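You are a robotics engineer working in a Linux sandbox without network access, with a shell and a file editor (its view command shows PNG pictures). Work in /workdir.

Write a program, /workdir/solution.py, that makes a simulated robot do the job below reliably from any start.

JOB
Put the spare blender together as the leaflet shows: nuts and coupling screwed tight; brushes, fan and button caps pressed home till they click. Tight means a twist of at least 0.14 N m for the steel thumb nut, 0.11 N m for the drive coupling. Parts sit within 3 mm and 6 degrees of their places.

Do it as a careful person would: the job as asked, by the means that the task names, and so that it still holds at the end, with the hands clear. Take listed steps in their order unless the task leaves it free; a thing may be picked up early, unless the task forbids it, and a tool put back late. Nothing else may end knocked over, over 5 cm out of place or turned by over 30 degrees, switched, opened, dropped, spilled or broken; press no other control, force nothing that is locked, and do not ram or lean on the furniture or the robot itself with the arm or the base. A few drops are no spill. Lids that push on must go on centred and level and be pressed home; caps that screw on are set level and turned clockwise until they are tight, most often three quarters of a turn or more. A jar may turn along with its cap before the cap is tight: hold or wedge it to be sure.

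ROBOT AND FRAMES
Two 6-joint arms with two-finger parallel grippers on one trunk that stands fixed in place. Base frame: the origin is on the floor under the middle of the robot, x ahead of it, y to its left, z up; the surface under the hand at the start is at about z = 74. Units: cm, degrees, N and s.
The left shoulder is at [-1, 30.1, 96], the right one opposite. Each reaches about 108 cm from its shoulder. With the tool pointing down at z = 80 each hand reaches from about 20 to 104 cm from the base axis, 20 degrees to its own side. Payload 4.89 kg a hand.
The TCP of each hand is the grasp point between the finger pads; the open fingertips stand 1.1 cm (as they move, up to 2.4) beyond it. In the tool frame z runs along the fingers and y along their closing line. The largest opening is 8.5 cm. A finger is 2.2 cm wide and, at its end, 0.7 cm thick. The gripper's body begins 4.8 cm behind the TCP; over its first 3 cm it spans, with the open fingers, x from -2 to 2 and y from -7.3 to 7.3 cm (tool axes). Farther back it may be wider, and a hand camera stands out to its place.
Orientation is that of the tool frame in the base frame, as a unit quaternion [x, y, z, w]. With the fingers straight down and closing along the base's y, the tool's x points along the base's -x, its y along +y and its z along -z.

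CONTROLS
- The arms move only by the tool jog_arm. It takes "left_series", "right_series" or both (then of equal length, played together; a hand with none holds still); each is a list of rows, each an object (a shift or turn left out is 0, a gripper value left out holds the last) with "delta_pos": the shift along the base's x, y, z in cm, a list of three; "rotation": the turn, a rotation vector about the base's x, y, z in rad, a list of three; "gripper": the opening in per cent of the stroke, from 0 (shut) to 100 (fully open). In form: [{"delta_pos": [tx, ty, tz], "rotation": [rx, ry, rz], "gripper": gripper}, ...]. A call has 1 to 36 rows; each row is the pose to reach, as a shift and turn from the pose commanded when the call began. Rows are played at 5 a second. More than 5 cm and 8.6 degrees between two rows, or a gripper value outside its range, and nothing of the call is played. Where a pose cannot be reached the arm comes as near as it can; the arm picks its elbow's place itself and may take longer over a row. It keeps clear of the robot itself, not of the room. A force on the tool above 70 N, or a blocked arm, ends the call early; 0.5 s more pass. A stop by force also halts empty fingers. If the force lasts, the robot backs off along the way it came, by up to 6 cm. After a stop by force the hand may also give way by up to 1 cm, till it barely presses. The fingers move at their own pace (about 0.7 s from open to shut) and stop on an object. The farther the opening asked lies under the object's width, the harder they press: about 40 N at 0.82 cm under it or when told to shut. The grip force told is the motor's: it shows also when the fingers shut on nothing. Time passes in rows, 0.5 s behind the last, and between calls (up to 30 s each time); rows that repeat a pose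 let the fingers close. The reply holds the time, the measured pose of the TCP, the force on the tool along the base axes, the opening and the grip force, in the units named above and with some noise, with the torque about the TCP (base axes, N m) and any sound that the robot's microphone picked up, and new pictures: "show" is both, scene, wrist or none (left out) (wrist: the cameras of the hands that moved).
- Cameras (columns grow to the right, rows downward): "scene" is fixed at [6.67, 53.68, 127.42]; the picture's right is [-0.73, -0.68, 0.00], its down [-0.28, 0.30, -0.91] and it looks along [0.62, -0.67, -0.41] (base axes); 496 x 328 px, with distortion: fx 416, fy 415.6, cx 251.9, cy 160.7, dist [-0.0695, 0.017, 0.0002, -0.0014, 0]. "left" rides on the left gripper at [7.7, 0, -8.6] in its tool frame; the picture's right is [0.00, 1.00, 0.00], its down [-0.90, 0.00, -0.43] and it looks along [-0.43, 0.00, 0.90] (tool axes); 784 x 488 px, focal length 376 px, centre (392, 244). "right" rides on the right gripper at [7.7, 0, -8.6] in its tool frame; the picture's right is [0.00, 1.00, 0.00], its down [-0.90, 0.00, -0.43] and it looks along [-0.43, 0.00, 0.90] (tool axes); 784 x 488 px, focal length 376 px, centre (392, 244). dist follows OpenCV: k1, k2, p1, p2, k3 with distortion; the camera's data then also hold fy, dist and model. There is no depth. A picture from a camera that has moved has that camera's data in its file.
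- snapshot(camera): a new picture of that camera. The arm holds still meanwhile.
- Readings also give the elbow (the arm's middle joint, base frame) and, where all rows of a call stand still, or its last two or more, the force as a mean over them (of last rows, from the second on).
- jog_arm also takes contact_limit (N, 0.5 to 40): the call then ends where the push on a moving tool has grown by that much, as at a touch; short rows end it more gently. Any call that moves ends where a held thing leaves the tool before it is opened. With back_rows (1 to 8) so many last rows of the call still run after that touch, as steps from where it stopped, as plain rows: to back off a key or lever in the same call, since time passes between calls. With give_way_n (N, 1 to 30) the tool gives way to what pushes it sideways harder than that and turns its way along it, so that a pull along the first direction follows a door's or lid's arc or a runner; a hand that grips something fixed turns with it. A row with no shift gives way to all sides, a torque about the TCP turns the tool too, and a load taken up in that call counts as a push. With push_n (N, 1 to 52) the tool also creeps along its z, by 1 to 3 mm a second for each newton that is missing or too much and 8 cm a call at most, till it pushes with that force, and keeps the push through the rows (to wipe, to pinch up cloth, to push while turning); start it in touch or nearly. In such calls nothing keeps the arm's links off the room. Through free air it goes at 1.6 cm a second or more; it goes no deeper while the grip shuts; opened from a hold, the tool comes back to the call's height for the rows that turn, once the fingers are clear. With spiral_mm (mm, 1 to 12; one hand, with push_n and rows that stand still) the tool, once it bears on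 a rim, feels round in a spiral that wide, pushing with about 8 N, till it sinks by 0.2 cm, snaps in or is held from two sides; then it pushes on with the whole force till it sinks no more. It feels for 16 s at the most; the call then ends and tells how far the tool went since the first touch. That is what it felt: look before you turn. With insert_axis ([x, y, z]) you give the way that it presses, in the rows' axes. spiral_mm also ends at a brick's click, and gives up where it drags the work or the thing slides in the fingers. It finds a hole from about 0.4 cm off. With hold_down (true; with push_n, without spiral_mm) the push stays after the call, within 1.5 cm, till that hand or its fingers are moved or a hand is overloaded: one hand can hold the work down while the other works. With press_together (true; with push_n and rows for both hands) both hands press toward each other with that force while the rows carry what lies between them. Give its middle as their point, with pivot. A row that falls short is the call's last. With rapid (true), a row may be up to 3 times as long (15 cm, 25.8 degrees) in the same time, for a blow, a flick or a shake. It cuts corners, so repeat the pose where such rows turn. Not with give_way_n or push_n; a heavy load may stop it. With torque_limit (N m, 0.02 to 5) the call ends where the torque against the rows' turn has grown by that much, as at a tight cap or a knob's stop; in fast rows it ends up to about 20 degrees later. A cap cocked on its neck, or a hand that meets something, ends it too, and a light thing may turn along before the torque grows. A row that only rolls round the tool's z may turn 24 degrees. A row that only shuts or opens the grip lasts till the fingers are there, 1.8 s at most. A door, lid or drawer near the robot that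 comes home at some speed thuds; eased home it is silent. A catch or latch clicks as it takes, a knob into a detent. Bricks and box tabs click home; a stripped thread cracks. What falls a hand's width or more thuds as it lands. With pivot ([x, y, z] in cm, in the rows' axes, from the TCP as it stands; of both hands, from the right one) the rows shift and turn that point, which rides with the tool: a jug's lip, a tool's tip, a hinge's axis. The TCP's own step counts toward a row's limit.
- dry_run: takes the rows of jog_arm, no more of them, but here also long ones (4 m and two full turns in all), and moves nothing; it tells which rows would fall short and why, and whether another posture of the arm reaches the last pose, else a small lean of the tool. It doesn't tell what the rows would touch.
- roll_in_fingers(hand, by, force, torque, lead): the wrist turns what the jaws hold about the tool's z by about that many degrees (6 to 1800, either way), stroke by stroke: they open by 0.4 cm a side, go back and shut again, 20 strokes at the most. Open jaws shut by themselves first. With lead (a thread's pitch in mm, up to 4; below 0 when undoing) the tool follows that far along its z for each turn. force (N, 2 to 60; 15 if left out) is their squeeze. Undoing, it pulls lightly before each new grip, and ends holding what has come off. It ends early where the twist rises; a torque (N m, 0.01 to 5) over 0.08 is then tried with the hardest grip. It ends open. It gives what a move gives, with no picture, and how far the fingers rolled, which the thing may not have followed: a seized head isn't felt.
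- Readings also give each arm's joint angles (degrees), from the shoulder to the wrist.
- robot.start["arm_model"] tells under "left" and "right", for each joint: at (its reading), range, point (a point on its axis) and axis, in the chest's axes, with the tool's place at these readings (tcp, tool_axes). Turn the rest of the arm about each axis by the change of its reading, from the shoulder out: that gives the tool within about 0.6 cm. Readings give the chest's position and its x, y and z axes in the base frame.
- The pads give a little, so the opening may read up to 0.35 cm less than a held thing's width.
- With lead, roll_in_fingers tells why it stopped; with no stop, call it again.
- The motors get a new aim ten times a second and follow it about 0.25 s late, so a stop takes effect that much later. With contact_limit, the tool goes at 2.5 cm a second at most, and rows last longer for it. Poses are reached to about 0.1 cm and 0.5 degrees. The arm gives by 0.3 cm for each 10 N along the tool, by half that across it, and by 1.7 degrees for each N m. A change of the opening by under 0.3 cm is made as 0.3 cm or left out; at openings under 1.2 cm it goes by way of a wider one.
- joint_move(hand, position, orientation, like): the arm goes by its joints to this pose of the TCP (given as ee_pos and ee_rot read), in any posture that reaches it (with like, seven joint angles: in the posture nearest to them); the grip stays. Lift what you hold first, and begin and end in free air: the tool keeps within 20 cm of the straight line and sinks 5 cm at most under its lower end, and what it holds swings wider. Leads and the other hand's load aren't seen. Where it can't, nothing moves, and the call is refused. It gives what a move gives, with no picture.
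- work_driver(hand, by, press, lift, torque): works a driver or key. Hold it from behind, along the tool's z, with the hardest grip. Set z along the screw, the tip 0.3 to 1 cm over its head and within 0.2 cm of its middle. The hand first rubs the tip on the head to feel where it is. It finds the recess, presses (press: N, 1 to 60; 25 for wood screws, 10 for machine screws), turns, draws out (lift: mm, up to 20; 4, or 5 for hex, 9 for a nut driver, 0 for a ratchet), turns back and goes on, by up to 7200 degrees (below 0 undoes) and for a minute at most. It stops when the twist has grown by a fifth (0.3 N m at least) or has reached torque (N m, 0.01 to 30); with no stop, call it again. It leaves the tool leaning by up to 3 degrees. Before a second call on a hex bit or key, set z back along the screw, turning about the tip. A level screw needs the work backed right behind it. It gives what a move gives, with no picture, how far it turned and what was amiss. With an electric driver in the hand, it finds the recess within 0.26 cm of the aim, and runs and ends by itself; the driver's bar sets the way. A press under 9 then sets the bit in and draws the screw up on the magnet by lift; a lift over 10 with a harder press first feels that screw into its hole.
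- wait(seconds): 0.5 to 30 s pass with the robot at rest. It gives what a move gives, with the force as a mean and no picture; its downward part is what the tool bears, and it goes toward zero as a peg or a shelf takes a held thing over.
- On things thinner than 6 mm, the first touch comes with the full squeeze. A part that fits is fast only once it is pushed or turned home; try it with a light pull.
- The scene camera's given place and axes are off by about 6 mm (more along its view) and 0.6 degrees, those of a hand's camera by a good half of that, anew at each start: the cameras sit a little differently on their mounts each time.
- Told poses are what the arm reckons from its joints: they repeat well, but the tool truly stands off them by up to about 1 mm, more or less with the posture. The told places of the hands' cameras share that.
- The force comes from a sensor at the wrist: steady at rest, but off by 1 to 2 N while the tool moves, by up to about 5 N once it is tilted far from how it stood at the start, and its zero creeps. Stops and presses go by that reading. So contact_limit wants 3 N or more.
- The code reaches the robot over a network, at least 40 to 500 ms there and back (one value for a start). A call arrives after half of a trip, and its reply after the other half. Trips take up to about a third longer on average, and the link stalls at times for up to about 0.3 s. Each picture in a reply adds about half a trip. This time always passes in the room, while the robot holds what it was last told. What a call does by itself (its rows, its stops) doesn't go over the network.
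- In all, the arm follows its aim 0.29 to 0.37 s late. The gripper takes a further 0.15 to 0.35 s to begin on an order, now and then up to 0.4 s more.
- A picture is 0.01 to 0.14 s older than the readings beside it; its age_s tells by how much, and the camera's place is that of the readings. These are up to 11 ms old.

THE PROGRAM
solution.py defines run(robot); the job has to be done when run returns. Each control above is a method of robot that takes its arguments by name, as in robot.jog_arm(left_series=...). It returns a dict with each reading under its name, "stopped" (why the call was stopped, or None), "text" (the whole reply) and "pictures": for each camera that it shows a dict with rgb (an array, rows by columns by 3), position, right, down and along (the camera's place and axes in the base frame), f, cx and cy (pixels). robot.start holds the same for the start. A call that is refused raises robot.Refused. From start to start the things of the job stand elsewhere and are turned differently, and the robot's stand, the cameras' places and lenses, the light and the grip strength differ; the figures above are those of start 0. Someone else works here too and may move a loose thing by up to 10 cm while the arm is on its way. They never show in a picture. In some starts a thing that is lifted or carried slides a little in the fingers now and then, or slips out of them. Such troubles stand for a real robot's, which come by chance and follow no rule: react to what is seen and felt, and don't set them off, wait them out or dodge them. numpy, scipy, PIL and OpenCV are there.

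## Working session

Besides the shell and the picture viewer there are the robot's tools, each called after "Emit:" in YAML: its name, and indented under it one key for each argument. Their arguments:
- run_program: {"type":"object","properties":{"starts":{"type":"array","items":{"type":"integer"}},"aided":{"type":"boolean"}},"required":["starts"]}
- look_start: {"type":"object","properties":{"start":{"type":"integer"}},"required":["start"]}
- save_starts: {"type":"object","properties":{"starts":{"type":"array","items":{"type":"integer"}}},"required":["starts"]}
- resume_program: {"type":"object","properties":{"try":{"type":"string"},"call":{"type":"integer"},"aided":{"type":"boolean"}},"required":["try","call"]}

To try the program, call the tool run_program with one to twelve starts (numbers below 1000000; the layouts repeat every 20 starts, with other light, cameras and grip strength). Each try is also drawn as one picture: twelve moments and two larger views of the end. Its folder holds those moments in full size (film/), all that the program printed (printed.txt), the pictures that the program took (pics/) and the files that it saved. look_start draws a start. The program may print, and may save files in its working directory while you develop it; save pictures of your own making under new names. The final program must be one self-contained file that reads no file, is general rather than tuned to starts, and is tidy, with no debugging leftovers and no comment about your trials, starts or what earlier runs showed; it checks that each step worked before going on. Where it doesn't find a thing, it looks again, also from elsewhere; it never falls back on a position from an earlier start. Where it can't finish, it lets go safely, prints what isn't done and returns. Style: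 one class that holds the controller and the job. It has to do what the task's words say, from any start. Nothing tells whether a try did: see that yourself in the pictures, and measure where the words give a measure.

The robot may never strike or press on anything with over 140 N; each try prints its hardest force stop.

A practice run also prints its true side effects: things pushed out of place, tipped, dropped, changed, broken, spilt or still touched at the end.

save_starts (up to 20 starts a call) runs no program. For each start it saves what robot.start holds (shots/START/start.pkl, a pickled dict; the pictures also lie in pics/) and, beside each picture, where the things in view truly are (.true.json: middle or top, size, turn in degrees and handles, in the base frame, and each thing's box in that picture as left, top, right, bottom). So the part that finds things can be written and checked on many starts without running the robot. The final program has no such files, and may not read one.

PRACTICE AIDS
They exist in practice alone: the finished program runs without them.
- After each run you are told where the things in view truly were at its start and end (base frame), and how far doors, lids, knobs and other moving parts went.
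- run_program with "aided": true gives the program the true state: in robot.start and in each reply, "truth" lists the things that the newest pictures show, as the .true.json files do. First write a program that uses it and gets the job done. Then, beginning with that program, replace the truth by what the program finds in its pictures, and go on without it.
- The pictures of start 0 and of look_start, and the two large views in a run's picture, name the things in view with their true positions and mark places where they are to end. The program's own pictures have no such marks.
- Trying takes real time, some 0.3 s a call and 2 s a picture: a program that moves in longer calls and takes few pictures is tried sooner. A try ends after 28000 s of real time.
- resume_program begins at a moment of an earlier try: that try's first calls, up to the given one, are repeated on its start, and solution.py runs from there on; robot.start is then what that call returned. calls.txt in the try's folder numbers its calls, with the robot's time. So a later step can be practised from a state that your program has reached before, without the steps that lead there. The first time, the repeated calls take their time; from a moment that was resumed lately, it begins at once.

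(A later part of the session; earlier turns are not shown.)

```bash
cd /workdir && sed -n 291,560p dev/job.py
```

```text
        for thing, (_, offset) in zip(group, bodies):
            thing.pose = levelled(found.pose @ offset, thing.pose[2, 3])
        screens += [(SHAPES[thing.kind], thing.pose) for thing in group if thing is not host]
        found = self.fit(views, [(SHAPES[host.kind], np.eye(4))], host.pose, (0.15, 0.15, 0.05, 0.3, 0.3, 3), screens, (7, 5, 4, 3, 2, 1.5))
        self.log('host', host.kind, found.change, 'match', found.match, found.count, 'spread', 10 * found.spread[:3])
        host.pose = levelled(found.pose, host.pose[2, 3])
        self.show('host', views[0], [(SHAPES[thing.kind], thing.pose) for thing in group])

    def aim(self, plan, host, entry, guide=None):
        """Carries the thing over its place and measures where that is."""
        hand, offset = plan.hand, inverse(host.pose) @ plan.goal
        above, views = raised(plan.goal @ inverse(self.load.hold), entry + (7 if plan.thing.kind == 'fan' else 3)), []
        twice = guide or host.kind == 'holder' or plan.thing.kind in ('deck', 'coupling')
        for pose in ([self.side_view(hand, above, self.load.width, plan.goal[:3, 3])] if twice else []) + [above]:
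            self.travel(hand, pose)
            self.check_grip()
            views.insert(0, self.look(hand))
        if not self.check_hold(views[0]) and host.seat:
            raise RuntimeError(f'the {plan.thing.kind} has slid in the fingers')
        self.locate(views, host)
        goal = host.pose @ offset
        if guide:
            body, tip = [(SHAPES[guide], np.eye(4))], raised(goal, entry)
            found = self.fit(views, body, self.sweep(views[0], body, tip, 0.3), (0.3, 0.3, 0.1, 0.1, 0.1, 0.1))
            self.log('tip', found.pose[:3, 3] - tip[:3, 3], 'match', found.match, found.count)
            self.show('tip', views[0], [(SHAPES[guide], found.pose)])
            if found.match > 0.35:
                goal[:2, 3] = found.pose[:2, 3]
        return goal

    def release(self):
        load = self.load
        load.thing.pose = self.tool(load.hand) @ load.hold
        self.load = None
        self.grip(load.hand, max(load.width + 0.7, 1.4))
        self.nudge(load.hand, (0, 0, 3))

    def height(self, goal):
        """How far the held thing is above the goal."""
        self.check_grip()
        return (self.tool(self.load.hand) @ self.load.hold)[2, 3] - goal[2, 3]

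    def sink(self, goal, beyond):
        """Goes down to a little beyond the goal, again after each touch that gives."""
        before, left = np.inf, self.height(goal)
        while before - left > 0.1 and left > 0.1:
            stopped = self.nudge(self.load.hand, (0, 0, -left - beyond), max(0.2, left / 24), contact_limit=8)
            self.rep(self.load.hand, 'down', goal @ inverse(self.load.hold))
            before, left = left, self.height(goal)
            if not stopped:
                break

    def lower(self, goal, entry, beyond):
        above = raised(goal @ inverse(self.load.hold), entry + 0.5)
        self.glide(self.load.hand, above, step=1.5)
        self.settle(self.load.hand, above)
        self.sink(goal, beyond)

    def spiral(self):
        self.jog(self.load.hand, np.zeros((3, 3)), push_n=8, spiral_mm=4, insert_axis=[0, 0, -1])
        self.rep(self.load.hand, 'spiral')

    def feel(self, step, goal):
        """Works a part that has stayed on a rim further in, by a push or else in a spiral, for as long as that helps."""
        before = np.inf
        while step.caught < self.height(goal) < before - 0.15:
            before = self.height(goal)
            self.jog('right', np.zeros((3, 3)), push_n=16 if step.kind == 'seal' else 8)
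            self.rep('right', 'push 0', goal @ inverse(self.load.hold))
            if self.height(goal) > max(step.caught, before - 0.15):
                self.spiral()

    def press(self, forces, goal):
        """Pushes harder and harder, till something clicks."""
        for force in forces:
            self.jog('right', np.zeros((4, 3)), push_n=force)
            self.rep('right', 'push %d' % force, goal)
            if self.clicked:
                break
        self.nudge('right', (0, 0, 0.033 * force))

    def tamp(self, step, goal):
        """Presses a part home with the fingertips on its top, where it can't slide in them."""
        self.grip('right', 1.2 if step.guide else 0)
        self.nudge('right', (0, 0, -2.6), 0.25, contact_limit=5)
        self.press((16, 26, 36, 46, 52) if step.click else (16, 32, 46), raised(goal, SHAPES[step.kind][:, 6].max() + 2.43))
        self.nudge('right', (0, 0, 3))

    def screw(self, step):
        """Rolls a part down its thread till the twist comes at once; undoes it if that comes too soon or never."""
        hand, rolled, start = self.load.hand, 0, self.tool(self.load.hand)
        self.jog(hand, np.zeros((4, 3)), push_n=8)
        for _ in range(5):
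            reply = self.call('roll_in_fingers', hand=hand, by=1440, force=15, torque=1.35 * step.twist, lead=1.0)
            self.rep(hand, 'roll', start)
            rolled, tight = rolled + reply['fingers rolled'], 'torque' in (reply['stopped'] or '')
            if reply['stopped'] and (not tight or reply['fingers rolled'] < 45):
                break
        if tight and rolled > 720:
            return True
        self.call('roll_in_fingers', hand=hand, by=-min(rolled + 360, 1800), force=30, lead=-1.0)
        self.rep(hand, 'undone', start)
        self.grip(hand, self.load.width - KINDS[step.kind].squeeze)
        return False

    def find(self, kind):
        return next(thing for thing in self.things if thing.kind == kind)

    def stand_up(self, plan):
        """Puts a brush or the board into its stand."""
        thing = plan.thing
        for tries_left in (2, 1, 0):
            goal = plan.goal = self.aim(plan, self.find(STANDS[thing.kind]), 0.7)
            self.lower(goal, 0.7, 0)
            if self.height(goal) > 0.4:
                self.spiral()
            if self.height(goal) < 0.4 or not tries_left:
                break
            self.lift(1)
        self.release()
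        thing.pose = raised(goal, -0.85) if thing.kind == 'brush' else raised(goal, -0.6) @ stance('board', 0)

    def set_down(self, plan):
        if plan.thing.kind in STANDS and plan.goal[2, 2] > 0.9:
            return self.stand_up(plan)
        self.travel(plan.hand, raised(plan.goal @ inverse(self.load.hold), 1.2))
        rest = raised(plan.goal, min(0, TABLE - carry(plan.goal, skin(plan.thing.kind))[:, 2].min()))
        self.sink(rest, 0.3)
        self.release()
        plan.thing.pose, plan.thing.lost = rest, False

    def fetch(self, step):
        """Takes a part for the step in the right hand, by way of a resting place if need be."""
        for _ in range(8):
            if any(thing.lost for thing in self.assembly()):
                self.search_assembly()
            for thing in [thing for thing in self.things if thing.lost and thing.kind in (step.kind, STANDS.get(step.kind))]:
                self.search(thing)
                if thing.lost:
                    raise RuntimeError(f'the {thing.kind} is not to be seen')
            seat = raised(self.find(step.host).pose @ step.seat, step.short)
            goals = [seat @ spin(yaw) for yaw in range(0, 360, KINDS[step.kind].period or 12)]
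            things = [thing for thing in self.things if thing.kind == step.kind and not thing.seat]
            things = [thing for thing in things if thing.fallen] or things
            plans = list(filter(None, (self.next_move(thing, goals) for thing in things)))
            plan = min(plans, key=lambda plan: plan.strain) if plans else self.rescue(things[0])
            if not plan:
                things[0].lost = True
                raise RuntimeError(f'no hand can get at the {step.kind}')
            self.log('plan', step.kind, plan.hand, plan.strain, 'direct' if plan.goals is goals else 'RESCUE' if plan.makeshift else 'relay', plan.goal[:3, 3],
                     'tool z', (plan.thing.pose @ inverse(plan.hold))[:3, 2], 'x', (plan.goal @ inverse(plan.hold))[:3, 0])
            self.park(OTHER[plan.hand])
            if self.sight(plan):
                self.take(plan)
                if plan.goals is goals:
                    return plan
                if not plan.goals:
                    return self.hand_over(plan.thing, goals)
                self.set_down(plan)
        raise RuntimeError(f'the {step.kind} does not stay where it is put')

    def confirm(self, thing, seat, fast):
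        """Looks from two sides whether a part that was let go sits in its place."""
        above = raised(self.tool('right'), 2)
        self.glide('right', above)
        views = [self.look('right')]
        self.travel('right', self.side_view('right', above, self.width('right'), seat[:3, 3]))
        views.append(self.look('right'))
        body, turn = [(SHAPES[thing.kind], frame(turn=turn_of(stance(thing.kind, 0))))], 2 if KINDS[thing.kind].period else 0.01
        fits = [self.fit(views, body, raised(seat, lift), (0.15, 0.15, 0.4, 1, 1, turn), self.bodies(thing), (6, 4, 3, 2, 1.5))
                for lift in (0, 0.4, 0.8)]
        seen = max(fits, key=lambda seen: seen.match)
        self.log('placed', thing.kind, seen.pose[:3, 3] - seat[:3, 3], seen.change[3:], 'match', np.array([f.match for f in fits]), seen.count,
                 'paint', self.paint_match(views, SHAPES[thing.kind], seen.pose, self.bodies(thing)))
        self.show('placed', views[0], [(SHAPES[thing.kind], seen.pose)])
        self.show('placed2', views[1], [(SHAPES[thing.kind], seen.pose)])
        if not fast and seen.match < 0.35:
            thing.pose, thing.lost = seat, True
            raise RuntimeError(f'the {thing.kind} is not in its place')
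        if not fast and seen.pose[2, 3] - seat[2, 3] > 0.45:
            thing.pose = seen.pose
            raise RuntimeError(f'the {thing.kind} sits too high')
        thing.pose = seat

    def enter(self, step, goal):
        """Takes the held part down onto or into its guide; tells whether it got there."""
        self.lower(goal, step.entry, 0 if step.short else 0.3)
        self.feel(step, goal)
        if not step.short and not step.twist:
            self.press((8, 16) if step.tight or self.height(goal) > 0.15 else (8,), goal @ inverse(self.load.hold))
        return self.clicked or self.height(goal) < step.caught

    def insert(self, step, plan):
        thing, self.clicked = plan.thing, False
        for _ in range(2):
            goal = plan.goal = self.aim(plan, self.find(step.host), step.entry, step.guide)
            self.keep(goal=goal)
            if self.enter(step, goal) and (not step.twist or self.screw(step)):
                break
            self.log('NOT HOME')
            self.lift(step.entry + 1 - self.height(goal))
        else:
            raise RuntimeError(f'the {step.kind} does not go in')
        self.release()
        if step.tight and not self.clicked:
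            self.tamp(step, goal)
        self.confirm(thing, raised(goal, -step.short), self.clicked or step.twist)
        if step.click and not self.clicked:
            raise RuntimeError(f'the {step.kind} has not clicked')
        thing.seat = True

    def recover(self):
        """Empties the hand after a mishap."""
        load = self.load
        if load:
            load.thing.fallen = True
            self.park(OTHER[load.hand])
        if load and self.gripping():
            for places in (places for tilt in (0, 270, 90, 180) for places in self.resting_places(load.thing, tilt)):
                goal = self.best_goal(load.hand, load.thing, load.hold, load.width, places)[1]
                if goal is not None:
                    return self.set_down(Record(hand=load.hand, thing=load.thing, goal=goal))
            self.set_down(Record(hand=load.hand, thing=load.thing, goal=load.source))
        elif load:
            thing, place, self.load = load.thing, self.tool(load.hand) @ load.hold, None
            thing.lost = norm((place - load.source)[:2, 3]) > 3
            thing.pose = place if thing.lost else load.source
            self.grip(load.hand, load.width + 0.7)
            self.nudge(load.hand, (0, 0, 4))

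    def complete(self, step):
        for attempt in range(10):
            try:
                self.recover()
                return self.insert(step, self.fetch(step))
            except RuntimeError as trouble:
                self.log('!!!!', trouble)
        raise RuntimeError(f'the {step.kind} could not be put in')

    def withdraw(self):
        """Sets down what is still held and takes the hands away from the work."""
        for action in (self.recover, self.let_go, lambda: self.park('right'), lambda: self.park('left')):
            try:
                action()
            except RuntimeError as trouble:
                print(f'While withdrawing: {trouble}.')

    def let_go(self):
        if self.load:
            self.nudge(self.load.hand, (0, 0, -18), contact_limit=8)
            self.release()

    def run(self):
        done = 0
        try:
            self.survey()
            for step in STEPS:
                self.complete(step)
                done += 1
            print('The blender is put together.')
        except RuntimeError as trouble:
            print(f'Not finished: {trouble}. Still to be put in: {", ".join(step.kind for step in STEPS[done:])}.')
        if self.wall is not None:
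            self.withdraw()
```

Emit:
run_program:
  starts: [65,66,67,68,69,70,71,72]
  aided: true

```text
start 65: the program ran to its end; ended at 1883 s after 811 calls; force stops 0; side effects: none; picture: runs/034_start65/film.png
truly, at the start (base frame, cm): rubber mount middle [44.3, 1.9, 74.7], turned 134.0 degrees; rubber mount middle [47.9, -11.8, 74.7], turned -134.0 degrees; rubber mount middle [44.1, -16.5, 74.7], turned 91.0 degrees; rubber mount middle [43.9, 9.8, 74.7], turned 38.0 degrees; blender motor middle [74.1, -37.0, 79.2], turned -49.0 degrees; circuit board middle [74.6, -22.6, 77.0], turned -117.0 degrees; capacitor middle [54.2, 12.6, 75.6], turned -25.0 degrees; blender housing middle [77.7, 8.9, 78.6], turned -105.0 degrees; blender deck middle [71.9, -52.1, 75.1], turned -93.0 degrees; shaft seal middle [51.6, -1.1, 74.4], turned -40.0 degrees; carbon brush middle [56.1, -34.9, 74.7], turned -86.0 degrees; carbon brush middle [57.0, 5.3, 74.7], turned -10.0 degrees; cooling fan middle [64.9, -8.8, 74.7], turned -88.0 degrees; steel thumb nut middle [53.8, -57.7, 75.0], turned 105.0 degrees; steel thumb nut middle [47.6, -34.7, 75.0], turned -80.0 degrees; drive coupling middle [63.6, -32.9, 75.0], turned -75.0 degrees
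truly, at the end (base frame, cm): blender housing middle [59.0, -22.1, 80.2], turned -90.0 degrees; blender deck middle [59.0, -22.1, 85.9], turned -90.0 degrees; shaft seal middle [61.2, -22.0, 85.8], turned 46.0 degrees; steel thumb nut middle [56.4, -16.5, 86.4], turned 89.0 degrees; steel thumb nut middle [56.4, -27.5, 86.4], turned -115.0 degrees; drive coupling middle [61.2, -22.0, 87.3], turned 106.0 degrees; green button cap middle [53.2, -17.3, 86.1], turned 68.0 degrees; blue button cap middle [53.2, -20.5, 86.1], turned 58.0 degrees; yellow button cap middle [53.2, -23.7, 86.1], turned -21.0 degrees; red button cap middle [53.2, -26.9, 86.1], turned 52.0 degrees; oak stave middle [52.1, 31.2, 78.2], turned -90.0 degrees; oak stave middle [56.9, 31.2, 78.2], turned -90.0 degrees; oak stave middle [52.1, 26.7, 78.2], turned -90.0 degrees; stave block middle [54.5, 33.5, 74.9], turned -90.0 degrees; oak stave middle [56.9, 26.7, 78.2], turned -90.0 degrees; blender chassis middle [59.0, -22.0, 80.5], turned -90.0 degrees
The blender is put together.

start 66: the program ran to its end; ended at 1844 s after 864 calls; force stops 0; side effects: none; picture: runs/034_start66/film.png
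truly, at the start (base frame, cm): rubber mount middle [64.4, 4.9, 74.7], turned 100.0 degrees; rubber mount middle [37.0, 3.0, 74.7], turned 119.0 degrees; rubber mount middle [41.6, -19.0, 74.7], turned 73.0 degrees; rubber mount middle [65.1, 1.2, 74.7], turned 23.0 degrees; blender motor middle [69.9, -36.5, 79.2], turned -65.0 degrees; circuit board middle [74.7, -11.6, 77.0], turned -86.0 degrees; capacitor middle [56.0, 6.2, 75.6], turned -39.0 degrees; blender housing middle [81.6, 10.2, 78.6], turned 107.0 degrees; blender deck middle [71.6, -51.6, 75.1], turned -89.0 degrees; shaft seal middle [59.0, 13.5, 74.4], turned -73.0 degrees; carbon brush middle [52.0, -9.7, 74.7], turned 63.0 degrees; carbon brush middle [68.4, -9.0, 74.7], turned 114.0 degrees; cooling fan middle [76.5, -21.2, 74.7], turned -92.0 degrees; steel thumb nut middle [63.5, -5.9, 75.0], turned -18.0 degrees; steel thumb nut middle [73.2, -27.9, 75.0], turned -46.0 degrees; drive coupling middle [57.5, -53.3, 75.0], turned -140.0 degrees
truly, at the end (base frame, cm): blender housing middle [59.0, -22.0, 80.2], turned 90.0 degrees; blender deck middle [59.1, -22.1, 85.9], turned -90.0 degrees; shaft seal middle [61.2, -22.0, 85.8], turned 166.0 degrees; steel thumb nut middle [56.4, -27.5, 86.4], turned -28.0 degrees; steel thumb nut middle [56.4, -16.5, 86.4], turned 121.0 degrees; drive coupling middle [61.2, -22.0, 87.3], turned 173.0 degrees; green button cap middle [53.3, -17.2, 86.1], turned 29.0 degrees; blue button cap middle [53.3, -20.4, 86.1], turned 50.0 degrees; yellow button cap middle [53.2, -23.6, 86.1], turned 38.0 degrees; red button cap middle [53.2, -26.8, 86.1], turned -133.0 degrees; oak stave middle [52.1, 40.2, 78.2], turned -90.0 degrees; oak stave middle [52.1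, 35.7, 78.2], turned -90.0 degrees; oak stave middle [56.9, 40.2, 78.2], turned -90.0 degrees; oak stave middle [52.1, 31.2, 78.2], turned -90.0 degrees; oak stave middle [56.9, 35.7, 78.2], turned -90.0 degrees; oak stave middle [56.9, 31.2, 78.2], turned -90.0 degrees
The blender is put together.

start 67: the program ran to its end; ended at 2044 s after 859 calls; force stops 0; side effects: none; picture: runs/034_start67/film.png
truly, at the start (base frame, cm): rubber mount middle [70.9, 5.1, 74.7], turned 152.0 degrees; rubber mount middle [58.7, 23.9, 74.7], turned -178.0 degrees; rubber mount middle [44.4, 7.4, 74.7], turned -26.0 degrees; rubber mount middle [69.9, -1.2, 74.7], turned 58.0 degrees; blender motor middle [79.5, -22.2, 79.1], turned -161.0 degrees; circuit board middle [80.3, -5.0, 77.0], turned -78.0 degrees; capacitor middle [62.9, 11.3, 75.6], turned 30.0 degrees; blender housing middle [76.1, 15.0, 78.6], turned -91.0 degrees; blender deck middle [76.9, -48.7, 75.1], turned -89.0 degrees; shaft seal middle [51.7, -6.8, 74.4], turned -152.0 degrees; carbon brush middle [58.4, 2.5, 74.7], turned 25.0 degrees; carbon brush middle [74.5, -6.6, 74.7], turned 52.0 degrees; cooling fan middle [47.9, -22.8, 74.7], turned 159.0 degrees; steel thumb nut middle [48.3, -32.7, 75.0], turned 60.0 degrees; steel thumb nut middle [59.0, -39.4, 75.0], turned 12.0 degrees; drive coupling middle [58.0, -53.3, 75.0], turned 49.0 degrees
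truly, at the end (base frame, cm): blender motor middle [66.1, -16.9, 82.1], turned -88.0 degrees; circuit board middle [57.8, -15.3, 78.5], turned -90.0 degrees; blender housing middle [63.9, -17.0, 80.2], turned -90.0 degrees; blender deck middle [63.9, -16.9, 85.9], turned -90.0 degrees; shaft seal middle [66.2, -16.9, 85.8], turned -155.0 degrees; steel thumb nut middle [61.3, -22.4, 86.4], turned 92.0 degrees; steel thumb nut middle [61.3, -11.4, 86.4], turned -46.0 degrees; drive coupling middle [66.1, -16.9, 87.3], turned 109.0 degrees; green button cap middle [58.1, -12.1, 86.1], turned 131.0 degrees; blue button cap middle [58.1, -15.3, 86.1], turned 74.0 degrees; yellow button cap middle [58.1, -18.5, 86.1], turned -48.0 degrees; red button cap middle [58.0, -21.7, 86.1], turned -11.0 degrees; oak stave middle [57.1, 45.3, 78.2], turned -90.0 degrees; oak stave middle [57.1, 40.8, 78.2], turned -90.0 degrees; oak stave middle [57.1, 36.3, 78.2], turned -90.0 degrees; oak stave middle [61.9, 45.3, 78.2], turned -90.0 degrees
The blender is put together.

start 68: the program ran to its end; ended at 1956 s after 915 calls; force stops 0; side effects: none; picture: runs/034_start68/film.png
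truly, at the start (base frame, cm): rubber mount middle [57.3, -13.1, 74.7], turned -143.0 degrees; rubber mount middle [82.4, -17.5, 74.7], turned 33.0 degrees; rubber mount middle [52.5, -6.7, 74.7], turned 133.0 degrees; rubber mount middle [80.3, -28.5, 74.7], turned 120.0 degrees; blender motor middle [66.6, -37.8, 79.1], turned -23.0 degrees; circuit board middle [84.2, -10.0, 77.0], turned -98.0 degrees; capacitor middle [78.1, -3.0, 75.6], turned -107.0 degrees; blender housing middle [84.8, 9.4, 78.6], turned 113.0 degrees; blender deck middle [82.5, -51.0, 75.1], turned -90.0 degrees; shaft seal middle [66.1, 13.4, 74.4], turned 70.0 degrees; carbon brush middle [57.3, -29.7, 74.7], turned 165.0 degrees; carbon brush middle [63.7, -11.8, 74.7], turned -122.0 degrees; cooling fan middle [86.7, -26.0, 74.7], turned -16.0 degrees; steel thumb nut middle [68.7, -56.2, 75.0], turned -6.0 degrees; steel thumb nut middle [58.7, -47.4, 75.0], turned -113.0 degrees; drive coupling middle [49.9, -21.4, 75.0], turned 72.0 degrees
truly, at the end (base frame, cm): rubber mount middle [73.8, -24.9, 76.3], turned -40.0 degrees; circuit board middle [62.8, -20.3, 78.5], turned -91.0 degrees; capacitor middle [63.2, -26.5, 77.2], turned -157.0 degrees; blender housing middle [68.9, -22.1, 80.2], turned 89.0 degrees; blender deck middle [69.0, -22.1, 85.9], turned -91.0 degrees; cooling fan middle [71.1, -22.1, 83.3], turned 103.0 degrees; steel thumb nut middle [66.4, -16.5, 86.4], turned -19.0 degrees; steel thumb nut middle [66.2, -27.5, 86.4], turned -90.0 degrees; drive coupling middle [71.1, -22.1, 87.3], turned -12.0 degrees; green button cap middle [63.3, -17.2, 86.1], turned 5.0 degrees; blue button cap middle [63.2, -20.4, 86.1], turned -74.0 degrees; yellow button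 cap middle [63.2, -23.6, 86.1], turned 132.0 degrees; red button cap middle [63.1, -26.8, 86.1], turned 76.0 degrees; oak stave middle [62.1, 31.3, 78.2], turned -90.0 degrees; oak stave middle [66.9, 35.8, 78.2], turned -90.0 degrees; oak stave middle [62.1, 26.8, 78.2], turned -90.0 degrees
The blender is put together.

start 69: the program ran to its end; ended at 1828 s after 1036 calls; force stops 0; side effects: none; picture: runs/034_start69/film.png
truly, at the start (base frame, cm): rubber mount middle [58.2, -25.3, 74.7], turned 138.0 degrees; rubber mount middle [78.2, -15.0, 74.7], turned 4.0 degrees; rubber mount middle [52.7, 0.7, 74.7], turned 60.0 degrees; rubber mount middle [59.1, 2.5, 74.7], turned -126.0 degrees; blender motor middle [89.1, -41.6, 79.1], turned -86.0 degrees; circuit board middle [90.8, -11.5, 77.0], turned -95.0 degrees; capacitor middle [57.3, -29.5, 75.6], turned 169.0 degrees; blender housing middle [81.6, 4.7, 78.6], turned -108.0 degrees; blender deck middle [88.5, -57.6, 75.1], turned -90.0 degrees; shaft seal middle [86.0, -22.6, 74.4], turned 100.0 degrees; carbon brush middle [85.5, -15.5, 74.7], turned 151.0 degrees; carbon brush middle [82.8, -9.9, 74.7], turned 26.0 degrees; cooling fan middle [53.6, -18.9, 74.7], turned -73.0 degrees; steel thumb nut middle [81.5, -40.6, 75.0], turned -57.0 degrees; steel thumb nut middle [63.8, -38.4, 75.0], turned -174.0 degrees; drive coupling middle [68.7, -38.4, 75.0], turned 64.0 degrees
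truly, at the end (base frame, cm): blender motor middle [76.1, -27.1, 82.1], turned 90.0 degrees; blender housing middle [74.0, -27.0, 80.2], turned -90.0 degrees; blender deck middle [74.0, -27.0, 85.9], turned -90.0 degrees; shaft seal middle [86.0, -22.6, 74.4], turned 100.0 degrees; steel thumb nut middle [71.3, -32.5, 86.4], turned -116.0 degrees; steel thumb nut middle [71.3, -21.5, 86.4], turned 87.0 degrees; drive coupling middle [68.7, -38.4, 75.0], turned 64.0 degrees; green button cap middle [70.7, -45.9, 74.6], turned 133.0 degrees; blue button cap middle [90.6, -32.9, 74.6], turned -110.0 degrees; yellow button cap middle [72.0, -56.0, 74.6], turned 23.0 degrees; red button cap middle [56.7, -62.4, 74.6], turned -31.0 degrees; oak stave middle [67.1, 30.8, 78.2], turned -90.0 degrees; oak stave middle [71.9, 30.8, 78.2], turned -90.0 degrees
Not finished: the seal could not be put in. Still to be put in: seal, coupling, green, blue, yellow, red.

start 70: the program ran to its end; ended at 824 s after 338 calls; force stops 0; side effects: none; picture: runs/034_start70/film.png
truly, at the start (base frame, cm): rubber mount middle [53.5, -5.1, 74.7], turned 26.0 degrees; rubber mount middle [70.9, 0.0, 74.7], turned 125.0 degrees; rubber mount middle [53.2, 16.9, 74.7], turned -155.0 degrees; rubber mount middle [51.1, 10.4, 74.7], turned -179.0 degrees; blender motor middle [78.8, -32.1, 79.1], turned 145.0 degrees; circuit board middle [78.5, -16.7, 77.0], turned -83.0 degrees; capacitor middle [42.6, 0.2, 75.6], turned 91.0 degrees; blender housing middle [72.3, 16.2, 78.6], turned -91.0 degrees; blender deck middle [83.3, -47.8, 75.1], turned -94.0 degrees; shaft seal middle [60.1, 9.8, 74.4], turned 149.0 degrees; carbon brush middle [80.5, -7.4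, 74.7], turned -141.0 degrees; carbon brush middle [51.1, -16.6, 74.7], turned -71.0 degrees; cooling fan middle [68.1, -32.6, 74.7], turned -159.0 degrees; steel thumb nut middle [41.0, -44.2, 75.0], turned -84.0 degrees; steel thumb nut middle [66.2, -42.3, 75.0], turned 83.0 degrees; drive coupling middle [54.7, -35.2, 75.0], turned 176.0 degrees
truly, at the end (base frame, cm): rubber mount middle [63.5, -19.7, 76.3], turned 83.0 degrees; rubber mount middle [63.5, -14.3, 76.3], turned -79.0 degrees; blender motor middle [66.2, -17.0, 82.1], turned -90.0 degrees; circuit board middle [78.5, -16.7, 77.0], turned -83.0 degrees; capacitor middle [42.6, 0.2, 75.6], turned 91.0 degrees; blender housing middle [72.3, 16.2, 78.6], turned -91.0 degrees; blender deck middle [83.3, -47.8, 75.1], turned -94.0 degrees; shaft seal middle [60.1, 9.8, 74.4], turned 149.0 degrees; carbon brush middle [80.5, -7.4, 74.7], turned -141.0 degrees; carbon brush middle [62.2, -8.8, 74.7], turned -62.0 degrees; cooling fan middle [68.1, -32.6, 74.7], turned -159.0 degrees; steel thumb nut middle [41.0, -44.2, 75.0], turned -84.0 degrees; steel thumb nut middle [66.2, -42.3, 75.0], turned 83.0 degrees; drive coupling middle [54.7, -35.2, 75.0], turned 176.0 degrees; green button cap middle [50.2, -21.2, 74.6], turned -133.0 degrees; blue button cap middle [63.4, -49.8, 74.6], turned -76.0 degrees
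Not finished: the brush could not be put in. Still to be put in: brush, brush, fan, capacitor, board, housing, deck, nut, nut, seal, coupling, green, blue, yellow, red.

start 71: the program ran to its end; ended at 2088 s after 885 calls; force stops 0; side effects: none; picture: runs/034_start71/film.png
truly, at the start (base frame, cm): rubber mount middle [41.9, -1.5, 74.7], turned 113.0 degrees; rubber mount middle [68.6, -0.8, 74.7], turned 92.0 degrees; rubber mount middle [43.7, 6.1, 74.7], turned -1.0 degrees; rubber mount middle [52.4, 18.1, 74.7], turned 149.0 degrees; blender motor middle [70.1, -36.7, 79.1], turned -100.0 degrees; circuit board middle [73.9, -14.4, 77.0], turned -83.0 degrees; capacitor middle [67.5, -6.2, 75.6], turned -73.0 degrees; blender housing middle [78.2, 10.8, 78.6], turned -2.0 degrees; blender deck middle [72.5, -51.0, 75.1], turned -90.0 degrees; shaft seal middle [57.9, 7.6, 74.4], turned -126.0 degrees; carbon brush middle [37.1, -7.9, 74.7], turned -51.0 degrees; carbon brush middle [53.0, -11.0, 74.7], turned -117.0 degrees; cooling fan middle [72.5, -27.2, 74.7], turned -78.0 degrees; steel thumb nut middle [47.0, -10.6, 75.0], turned 35.0 degrees; steel thumb nut middle [44.7, -17.7, 75.0], turned -152.0 degrees; drive coupling middle [46.4, -28.2, 75.0], turned -27.0 degrees
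truly, at the end (base frame, cm): blender housing middle [59.1, -22.0, 80.2], turned -90.0 degrees; blender deck middle [59.1, -22.1, 85.9], turned -90.0 degrees; shaft seal middle [61.2, -22.0, 85.8], turned -124.0 degrees; steel thumb nut middle [56.4, -27.5, 86.4], turned -47.0 degrees; steel thumb nut middle [56.4, -16.5, 86.4], turned -158.0 degrees; drive coupling middle [61.2, -22.0, 87.3], turned -49.0 degrees; green button cap middle [53.3, -17.3, 86.1], turned 166.0 degrees; blue button cap middle [53.3, -20.5, 86.1], turned 101.0 degrees; yellow button cap middle [53.3, -23.7, 86.1], turned -69.0 degrees; red button cap middle [53.3, -26.9, 86.1], turned 123.0 degrees; oak stave middle [52.1, 35.8, 78.2], turned -90.0 degrees; oak stave middle [52.1, 31.3, 78.2], turned -90.0 degrees; oak stave middle [56.9, 35.8, 78.2], turned -90.0 degrees; oak stave middle [56.9, 31.3, 78.2], turned -90.0 degrees; oak stave middle [52.1, 26.8, 78.2], turned -90.0 degrees; stave block middle [54.5, 33.5, 74.9], turned -90.0 degrees
The blender is put together.

start 72: the program ran to its end; ended at 2151 s after 882 calls; force stops 0; side effects: none; picture: runs/034_start72/film.png
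truly, at the start (base frame, cm): rubber mount middle [55.9, 20.2, 74.7], turned 73.0 degrees; rubber mount middle [48.1, -15.0, 74.7], turned 38.0 degrees; rubber mount middle [74.9, -7.7, 74.7], turned 105.0 degrees; rubber mount middle [76.6, -2.3, 74.7], turned -155.0 degrees; blender motor middle [78.3, -31.2, 79.2], turned 118.0 degrees; circuit board middle [79.0, -9.4, 77.0], turned -88.0 degrees; capacitor middle [53.5, -2.7, 75.6], turned 131.0 degrees; blender housing middle [76.4, 10.0, 78.6], turned -102.0 degrees; blender deck middle [77.5, -46.0, 75.1], turned -90.0 degrees; shaft seal middle [50.0, 21.8, 74.4], turned 138.0 degrees; carbon brush middle [58.0, 12.5, 74.7], turned -16.0 degrees; carbon brush middle [63.1, 16.1, 74.7], turned -7.0 degrees; cooling fan middle [80.0, -18.8, 74.7], turned -88.0 degrees; steel thumb nut middle [40.3, -31.1, 75.0], turned 102.0 degrees; steel thumb nut middle [62.6, -51.6, 75.0], turned -27.0 degrees; drive coupling middle [56.5, -29.3, 75.0], turned -25.0 degrees
truly, at the end (base frame, cm): rubber mount middle [68.9, -19.7, 76.3], turned 114.0 degrees; circuit board middle [57.8, -15.4, 78.5], turned -90.0 degrees; blender housing middle [64.0, -17.0, 80.2], turned -90.0 degrees; blender deck middle [63.9, -17.1, 85.9], turned -90.0 degrees; shaft seal middle [66.2, -17.1, 85.8], turned 91.0 degrees; cooling fan middle [66.2, -17.0, 83.3], turned -76.0 degrees; steel thumb nut middle [61.3, -22.5, 86.4], turned 105.0 degrees; steel thumb nut middle [61.4, -11.5, 86.4], turned -20.0 degrees; drive coupling middle [66.2, -17.0, 87.3], turned -60.0 degrees; green button cap middle [58.1, -12.3, 86.1], turned 54.0 degrees; blue button cap middle [58.1, -15.5, 86.1], turned 64.0 degrees; yellow button cap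 middle [58.1, -18.7, 86.1], turned 180.0 degrees; red button cap middle [58.1, -21.9, 86.1], turned -85.0 degrees; oak stave middle [57.1, 45.3, 78.2], turned -90.0 degrees; oak stave middle [57.1, 40.8, 78.2], turned -90.0 degrees; oak stave middle [57.1, 36.3, 78.2], turned -90.0 degrees
The blender is put together.
```

```bash
cd /workdir && cat dev/sm.py && python3 dev/sm.py 034 | cut -c1-260 | head -150
```

```text
# sm.py RUN [all]: short summary of a run's logs
import sys,glob,re
for d in sorted(glob.glob('/workdir/runs/%s_*'%sys.argv[1])):
    L=open(d+'/log.txt').read().split('\n'); print('=====',d.split('/')[-1],[l for l in L if l.startswith('== check')][-1:])
    step=''; shown=False
    for l in L:
        if l.startswith('####'): step=l[10:]; shown=False; continue
        hit=l.startswith(('!!!!','SLID','NOT','search','   spiral','   LOST','NOTE')) or 'Error' in l or 'thud' in l or 'crack' in l or 'left the tool' in l or ('stopped' in l and not re.search('touch|twist at the wrist|it sank|snapped',l))
        if l.startswith('placed'):
            v=re.findall(r'-?\d+\.\d*',l); hit=abs(float(v[2]))>.2 or max(map(float,v[6:9]))<.45
        if l.startswith('group'): hit=float(re.search(r'match (\S+)',l).group(1))<.55
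        if l.startswith('tip'): hit=float(re.search(r'match (\S+)',l).group(1))<.4
        if l.startswith('plan'): hit=float(l.split()[3])>12 or 'left' in l
        if hit: print('[%s]'%step,re.sub(r' +',' ',l.replace('np.float64','').replace('array',''))[:190])
===== 034_start65 ['== checkpoint 797 t 1859.4 cpu 81']
[5 brush] plan brush right 20.33 relay [58.67 -7.94 75.23] tool z [ 0.69 -0.13 -0.71] x [ 0.08 -0.7 0.71] #173 t 297
[5 brush] group [ 0.06 -0.01 0.12] [-0.01 -0.01 1.78] match 0.52 15
[6 brush] plan brush right 46.24 relay [ 54.51 -36.75 74.68] tool z [-0.02 0.26 -0.97] x [-0.97 0. -0.26] #219 t 385
[6 brush] plan brush right 19.53 relay [58.66 -3.16 75.23] tool z [-0.71 0. -0.71] x [-0.49 0.51 -0.71] #235 t 417
[7 fan]  #333 jog_arm stopped in row 3: the held thing left the tool
[8 capacitor] placed capacitor [-0.02 -0.02 -0.21] [ 0.28 1.69 -0. ] match [0.82 0.82 0.73] 92 paint 0.68
[19 red] plan red right 19.73 relay [ 39. -29.75 74. ] tool z [ 0.05 -0.5 -0.87] x [-0.43 0.75 -0.5 ] #764 t 1792
[19 red] plan red right 13.61 direct [ 53.22 -26.96 85.51] tool z [ 0. -0. -1.] x [-0.67 0.74 -0. ] #777 t 1825
===== 034_start66 ['== checkpoint 840 t 1808.5 cpu 82']
[1 mount] placed mount [0.03 0. 0.21] [-0.98 -0.96 0. ] match [0.72 0.75 0.75] 85 paint 0.50
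[5 brush] plan brush right 22.08 relay [58.57 -3.09 75.22] tool z [ 0.31 0.64 -0.71] x [ 0.47 -0.53 0.71] #204 t 315
[6 brush] plan brush right 45.32 relay [ 42.95 -22.3 74.68] tool z [ 0. 0. -1.] x [ 0.71 -0.71 -0. ] #266 t 419
[6 brush] plan brush right 19.96 relay [58.62 -7.93 75.22] tool z [-0.5 -0.5 -0.71] x [-0.69 0.16 -0.71] #279 t 446
[11 deck] group [ 0.05 -0.02 -0.02] [-0.03 -0.03 -0.2 ] match 0.52 312
[14 seal]  spiral #627 p [ 61.06 -21.99 89.3 ] F [0.7 2.3 8.9] T [-0.21, 0.13, 0.02] w 2.52 g 28.0
[19 red] plan red right 22.70 relay [ 48. -35.25 74. ] tool z [ 0.07 -0.7 -0.71] x [-0.57 0.42 -0.71] #803 t 1742
[19 red] plan red right 13.74 direct [ 53.2 -26.84 85.51] tool z [ 0. -0. -1.] x [-0.67 0.74 -0. ] #823 t 1782
===== 034_start67 ['== checkpoint 841 t 2010.7 cpu 86']
[0 mount]  spiral #73 p [ 63.48 -19.73 78.38] F [-0.5 -0.1 1.2] T [0.01, -0.01, 0.03] w 1.48 g 19.5
[5 brush] plan brush right 19.34 relay [63.6 2. 75.21] tool z [ 0.64 0.31 -0.71] x [ 0.47 -0.52 0.71] #199 t 356
[5 brush] SLID [-0.25 -0. 0.28] [ 0. -0.01 -0. ] False #221 t 403
[6 brush] plan brush right 45.68 relay [ 77.95 -17.8 74.68] tool z [-0. -0. -1.] x [-0.71 -0.71 -0. ] #255 t 465
[6 brush] plan brush right 26.66 relay [63.61 -2.83 75.21] tool z [-0.35 -0.35 -0.87] x [ 0.49 -0.1 0.87] #274 t 504
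[7 fan]  #363 jog_arm stopped in row 3: the held thing left the tool
[13 nut] tip [-0.19 0.21 -0.03] match 0.20 72
[15 coupling] plan coupling right 12.12 relay [ 51. -29.75 74. ] tool z [-0.07 -0.7 -0.71] x [-0.57 0.42 -0.71] #633 t 1511
[15 coupling] placed coupling [-0.02 -0.15 0.19] [ 0.43 1.27 -0. ] match [0.44 0.44 0.44] 157 paint 0.77
[19 red] plan red right 17.92 relay [ 45. -17.75 74. ] tool z [ 0.05 -0.5 -0.87] x [-0.85 0.18 -0.5 ] #808 t 1935
[19 red] plan red right 12.33 direct [ 58.01 -21.68 85.51] tool z [ 0. 0. -1.] x [-0.67 0.74 -0. ] #827 t 1983
===== 034_start68 ['== checkpoint 895 t 1923.7 cpu 103']
[3 mount]  spiral #182 p [ 74.03 -19.34 79.92] F [0.2 1.1 0.9] T [-0.05, -0.03, 0.02] w 1.48 g 16.3
[5 brush] plan brush right 23.00 relay [68.7 -7.97 75.23] tool z [-0.38 -0.6 -0.71] x [-0.69 0.15 -0.71] #211 t 323
[6 brush] plan brush right 45.86 relay [ 52.38 -30.55 74.68] tool z [-0. -0. -1.] x [-0.71 0.71 0. ] #262 t 416
[6 brush] plan brush right 23.65 relay [68.8 -7.97 75.23] tool z [-0.35 -0.35 -0.87] x [ 0.49 -0.1 0.87] #281 t 448
[10 housing] SLID [-0.06 -0.02 0.18] [ 0.16 -0.07 0.31] False #465 t 746
[15 coupling]  spiral #703 p [ 71.29 -22.47 89.51] F [-0.3 1.4 0.4] T [0.04, -0.07, 0.03] w 2.99 g 45.4
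[16 green]  spiral #771 p [ 63.22 -17.3 88.23] F [-0.6 -0.9 0.7] T [0.12, 0.0, 0.03] w 2.08 g 41.9
[17 blue]  LOST #804 p [ 54.67 -19.23 76.85] F [-0.2 -0.8 -0.7] T [0.12, -0.03, 0.03] w 0.99 g 0.0
[17 blue] !!!! the blue is not in the fingers #804 t 1751
[17 blue] !!!! the blue is not where it was #808 t 1760
[17 blue] search blue False None [(0.79, ([ 56.34, -11.04, 74.63]), 1), (0.77, ([ 56.34, -11.04, 74.63]), 1), (0.78, ([ 56.34, -11.05, 74.64]), 1)]
[17 blue] search blue False deck [(0.39, ([ 62.95, -20.58, 85.83]), -1), (0.38, ([ 63.18, -20.15, 86.44]), 0), (0.42, ([ 63.13, -20.45, 86.24]), 0)]
[18 yellow]  spiral #870 p [ 63.14 -23.56 88.24] F [-1.1 -0.7 0.8] T [0.12, 0.02, 0.02] w 2.08 g 47.8
[19 red] plan red right 14.22 direct [ 63.3 -26.93 85.51] tool z [ 0. -0. -1.] x [-0.67 0.75 -0. ] #884 t 1898
===== 034_start69 ['== checkpoint 988 t 1761.2 cpu 140']
[3 mount]  LOST #145 p [ 78.17 -14.94 76.85] F [ 0.6 -0.4 0.7] T [0.04, 0.08, 0.0] w 1.09 g 0.0
[3 mount] !!!! the mount is not in the fingers #145 t 220
[3 mount] !!!! the mount is not where it was #149 t 227
[3 mount] search mount False None [(0.9, ([ 83.11, -12.64, 74.71]), 1), (0.9, ([ 83.11, -12.64, 74.73]), 1)]
[3 mount] search mount False block []
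[3 mount] search mount False plate [(0.68, ([ 73.39, -29.72, 76.28]), 1), (0.63, ([ 78.89, -29.74, 76.22]), 1), (0.67, ([ 73.4 , -29.72, 76.3 ]), 1)]
[3 mount] placed mount [-0.05 -0. 0.22] [ 0.23 -0.73 -0. ] match [0.79 0.79 0.79] 108 paint 0.55
[5 brush] plan brush right 21.05 relay [ 73.58 -12.88 75.23] tool z [ 0.63 0.32 -0.71] x [ 0.57 -0.42 0.71] #219 t 340
[5 brush] SLID [-0.34 0. 0.29] [-0. -0.02 0. ] False #236 t 374
[5 brush] group [ 0.02 -0.02 -0.02] [ 0. -0. -0.91] match 0.54 15
[6 brush] plan brush right 46.96 relay [ 94.43 -24.51 74.68] tool z [ 0. 0. -1.] x [-1. -0. 0.] #274 t 432
[6 brush] plan brush right 21.57 relay [ 73.48 -13. 75.23] tool z [ 0. 0.71 -0.71] x [-0.69 0.16 -0.71] #288 t 459
[7 fan]  #385 jog_arm stopped in row 3: the held thing left the tool
[14 seal] !!!! the seal is not where it was #624 t 1313
[14 seal] search seal False None [(0.37, ([98.29, -8. , 74.44]), 1)]
[14 seal] search seal False deck []
[14 seal] search seal False block []
[14 seal] search seal True None [(0.3, ([98.27, -8.17, 74.44]), 1), (0.25, ([ 99.16, -17.41, 74.44]), 1), (0.19, ([101.23, -48.61, 74.44]), 1)]
[14 seal] search seal True deck [(0.15, ([ 66.59, -21.81, 85.77]), 1), (0.15, ([ 68.03, -28.07, 85.77]), 1), (0.15, ([ 68.05, -24.86, 85.77]), 1)]
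[14 seal] search seal True block []
[14 seal] !!!! the seal is not to be seen #669 t 1365
[14 seal] search seal False None [(0.36, ([98.31, -8. , 74.44]), 1)]
[14 seal] search seal False deck []
[14 seal] search seal False block []
[14 seal] search seal True None [(0.32, ([98.32, -8.18, 74.44]), 1), (0.25, ([ 98.83, -32.16, 74.44]), 1), (0.24, ([ 99.2 , -17.39, 74.44]), 1)]
[14 seal] search seal True deck [(0.18, ([ 68. , -28.08, 85.77]), 1), (0.13, ([ 67.96, -31.23, 85.77]), 1), (0.16, ([ 68.03, -24.94, 85.76]), 1)]
[14 seal] search seal True block []
[14 seal] !!!! the seal is not to be seen #714 t 1421
[14 seal] search seal False None [(0.37, ([98.3 , -7.97, 74.44]), 1)]
[14 seal] search seal False deck []
[14 seal] search seal False block []
[14 seal] search seal True None [(0.37, ([98.27, -8.12, 74.44]), 1), (0.28, ([ 98.96, -37.37, 74.44]), 1), (0.26, ([ 98.54, -17.15, 74.44]), 1)]
[14 seal] search seal True deck [(0.19, ([ 66.06, -32.95, 85.77]), 1), (0.19, ([ 67.86, -28.17, 85.76]), 1), (0.16, ([ 68.01, -25.1 , 85.77]), 1)]
[14 seal] search seal True block []
[14 seal] !!!! the seal is not to be seen #761 t 1479
[14 seal] search seal False None [(0.38, ([98.33, -7.99, 74.44]), 1)]
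[14 seal] search seal False deck []
[14 seal] search seal False block []
[14 seal] search seal True None [(0.29, ([ 98.8 , -17.39, 74.44]), 1), (0.32, ([98.35, -8.19, 74.44]), 1), (0.21, ([100.99, -48.59, 74.44]), 1)]
[14 seal] search seal True deck [(0.18, ([ 67.85, -24.93, 85.77]), 1), (0.18, ([ 68.04, -28.05, 85.77]), 1), (0.1, ([ 66.63, -22.39, 85.77]), 1)]
[14 seal] search seal True block []
[14 seal] !!!! the seal is not to be seen #806 t 1535
[14 seal] search seal False None [(0.37, ([98.31, -7.98, 74.44]), 1)]
[14 seal] search seal False deck []
[14 seal] search seal False block []
[14 seal] search seal True None [(0.31, ([98.32, -8.16, 74.44]), 1), (0.25, ([ 98.9 , -32.27, 74.44]), 1), (0.25, ([ 98.6 , -17.4 , 74.44]), 1)]
[14 seal] search seal True deck [(0.19, ([ 68.02, -28.08, 85.77]), 1), (0.16, ([ 67.97, -24.89, 85.77]), 1), (0.11, ([ 68.03, -31.53, 85.78]), 1)]
[14 seal] search seal True block []
[14 seal] !!!! the seal is not to be seen #851 t 1592
[14 seal] search seal False None [(0.37, ([98.3 , -8. , 74.44]), 1)]
[14 seal] search seal False deck []
[14 seal] search seal False block []
[14 seal] search seal True None [(0.38, ([98.35, -8.08, 74.44]), 1), (0.3, ([ 99.01, -37.34, 74.44]), 1), (0.27, ([ 98.62, -17.2 , 74.44]), 1)]
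[14 seal] search seal True deck [(0.19, ([ 66.05, -32.94, 85.77]), 1), (0.2, ([ 66.77, -30.19, 85.77]), 1), (0.16, ([ 68.01, -25.4 , 85.76]), 1)]
[14 seal] search seal True block []
[14 seal] !!!! the seal is not to be seen #898 t 1649
[14 seal] search seal False None [(0.37, ([98.3 , -7.99, 74.44]), 1)]
[14 seal] search seal False deck []
[14 seal] search seal False block []
[14 seal] search seal True None [(0.33, ([98.32, -8.14, 74.44]), 1), (0.29, ([ 99.52, -37.54, 74.44]), 1), (0.24, ([ 99.21, -17.35, 74.44]), 1)]
[14 seal] search seal True deck [(0.16, ([ 68.03, -28.05, 85.77]), 1), (0.11, ([ 67. , -22.36, 85.76]), 1), (0.16, ([ 68.02, -24.88, 85.77]), 1)]
[14 seal] search seal True block []
[14 seal] !!!! the seal is not to be seen #943 t 1705
[14 seal] search seal False None [(0.37, ([98.29, -7.98, 74.44]), 1)]
[14 seal] search seal False deck []
[14 seal] search seal False block []
[14 seal] search seal True None [(0.28, ([ 98.95, -37.44, 74.44]), 1), (0.25, ([ 98.85, -32.22, 74.44]), 1), (0.26, ([ 98.57, -17.26, 74.43]), 1)]
[14 seal] search seal True deck [(0.19, ([ 68.03, -28.08, 85.77]), 1), (0.13, ([ 67.98, -31.22, 85.77]), 1), (0.17, ([ 67.99, -24.96, 85.76]), 1)]
[14 seal] search seal True block []
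[14 seal] !!!! the seal is not to be seen #988 t 1761
[14 seal] search seal False None [(0.37, ([98.32, -7.98, 74.44]), 1)]
[14 seal] search seal False deck []
[14 seal] search seal False block []
[14 seal] search seal True None [(0.31, ([ 99.54, -37.35, 74.44]), 1), (0.37, ([98.35, -8.11, 74.44]), 1), (0.27, ([ 98.61, -17.18, 74.44]), 1)]
[14 seal] search seal True deck [(0.17, ([ 66.07, -32.95, 85.77]), 1), (0.2, ([ 66.75, -30.16, 85.76]), 1), (0.17, ([ 67.97, -25.08, 85.77]), 1)]
[14 seal] search seal True block []
[14 seal] !!!! the seal is not to be seen #1035 t 1819
===== 034_start70 ['== checkpoint 329 t 749.3 cpu 329']
[1 mount]  #89 jog_arm stopped in row 9: the held thing left the tool
[1 mount] !!!! the right hand was stopped on its way #89 t 146
[1 mount] search mount False None [(0.81, ([54.52, 3.82, 74.73]), 0), (0.8, ([54.53, 3.83, 74.68]), 0), (0.51, ([70.84, 0.03, 74.66]), 1)]
[1 mount] search mount False block []
[1 mount] search mount False plate [(0.64, ([ 63.41, -19.71, 76.28]), 1)]
[1 mount] plan mount right 45.09 relay [53.31 -3. 74.79] tool z [ 0. 0. -1.] x [ 0. -1. 0.] #99 t 160
[1 mount] plan mount right 14.43 relay [ 38. -10. 74.] tool z [-0.71 0. -0.71] x [-0.69 -0.15 -0.71] #118 t 201
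[4 motor] SLID [-0.03 0.03 0.43] [ 0.33 0.19 -1.29] False #237 t 400
[5 brush] plan brush right 19.40 relay [63.59 -2.89 75.22] tool z [ 0.23 -0.67 -0.71] x [-0.69 0.14 -0.71] #247 t 416
[5 brush]  #263 jog_arm stopped in row 20: the held thing left the tool
[5 brush] !!!! the right hand was stopped on its way #263 t 448
[5 brush] search brush False None [(0.63, ([62.11, -8.84, 74.76]), 0), (0.63, ([62.17, -8.84, 74.69]), 0), (0.46, ([62.36, -9.04, 74.71]), 0)]
[5 brush] search brush False block [(0.13, ([64.06, 3.03, 76.6 ]), 0), (0.16, ([64.23, -3.65, 76.45]), 0), (0.12, ([64.34, 2.05, 76.5 ]), 0)]
[5 brush] search brush False plate [(0.4, ([ 58.88, -17.71, 76.92]), -1), (0.23, ([ 58.26, -20.46, 76.39]), 0), (0.18, ([ 63.12, -22.91, 76.21]), 0)]
[5 brush] !!!! no hand can get at the brush #273 t 463
[5 brush] search brush False None [(0.63, ([62.14, -8.83, 74.7 ]), 0), (0.63, ([62.14, -8.83, 74.7 ]), 0), (0.63, ([62.15, -8.83, 74.69]), 0)]
[5 brush] search brush False block [(0.12, ([62.3 , 1.64, 77.3 ]), -1), (0.16, ([64.05, 2.9 , 76.51]), 0), (0.15, ([64.33, -3.59, 76.6 ]), 0)]
[5 brush] search brush False plate [(0.38, ([ 57.87, -18.06, 76.2 ]), 0), (0.47, ([ 58.33, -13.22, 76.12]), 0), (0.28, ([ 58.59, -20.4 , 76.38]), 0)]
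[5 brush] !!!! no hand can get at the brush #281 t 504
[5 brush] search brush False None [(0.62, ([62.14, -8.85, 74.68]), 0), (0.47, ([62.41, -9.06, 74.64]), 0), (0.63, ([62.14, -8.85, 74.68]), 0)]
[5 brush] search brush False block [(0.14, ([64.46, -3.59, 76.47]), 0), (0.11, ([63.37, 2.11, 76.55]), 0), (0.13, ([63.51, -3.02, 76.62]), 0)]
[5 brush] search brush False plate [(0.41, ([ 57.93, -17.44, 76.16]), 0), (0.44, ([ 58.88, -12.72, 76.92]), -1), (0.27, ([ 58.3 , -20.4 , 76.21]), 0)]
[5 brush] !!!! no hand can get at the brush #289 t 545
[5 brush] search brush False None [(0.64, ([62.13, -8.83, 74.69]), 0), (0.64, ([62.13, -8.82, 74.69]), 0), (0.64, ([62.14, -8.82, 74.68]), 0)]
[5 brush] search brush False block [(0.16, ([63.98, 2.94, 76.53]), 0), (0.15, ([64.45, -3.54, 76.47]), 0), (0.15, ([64.18, -1.78, 76.44]), 0)]
[5 brush] search brush False plate [(0.41, ([ 58.42, -18.49, 76.85]), -1), (0.32, ([ 58.37, -20.33, 76.28]), 0), (0.31, ([ 58.15, -20.31, 76.25]), 0)]
```

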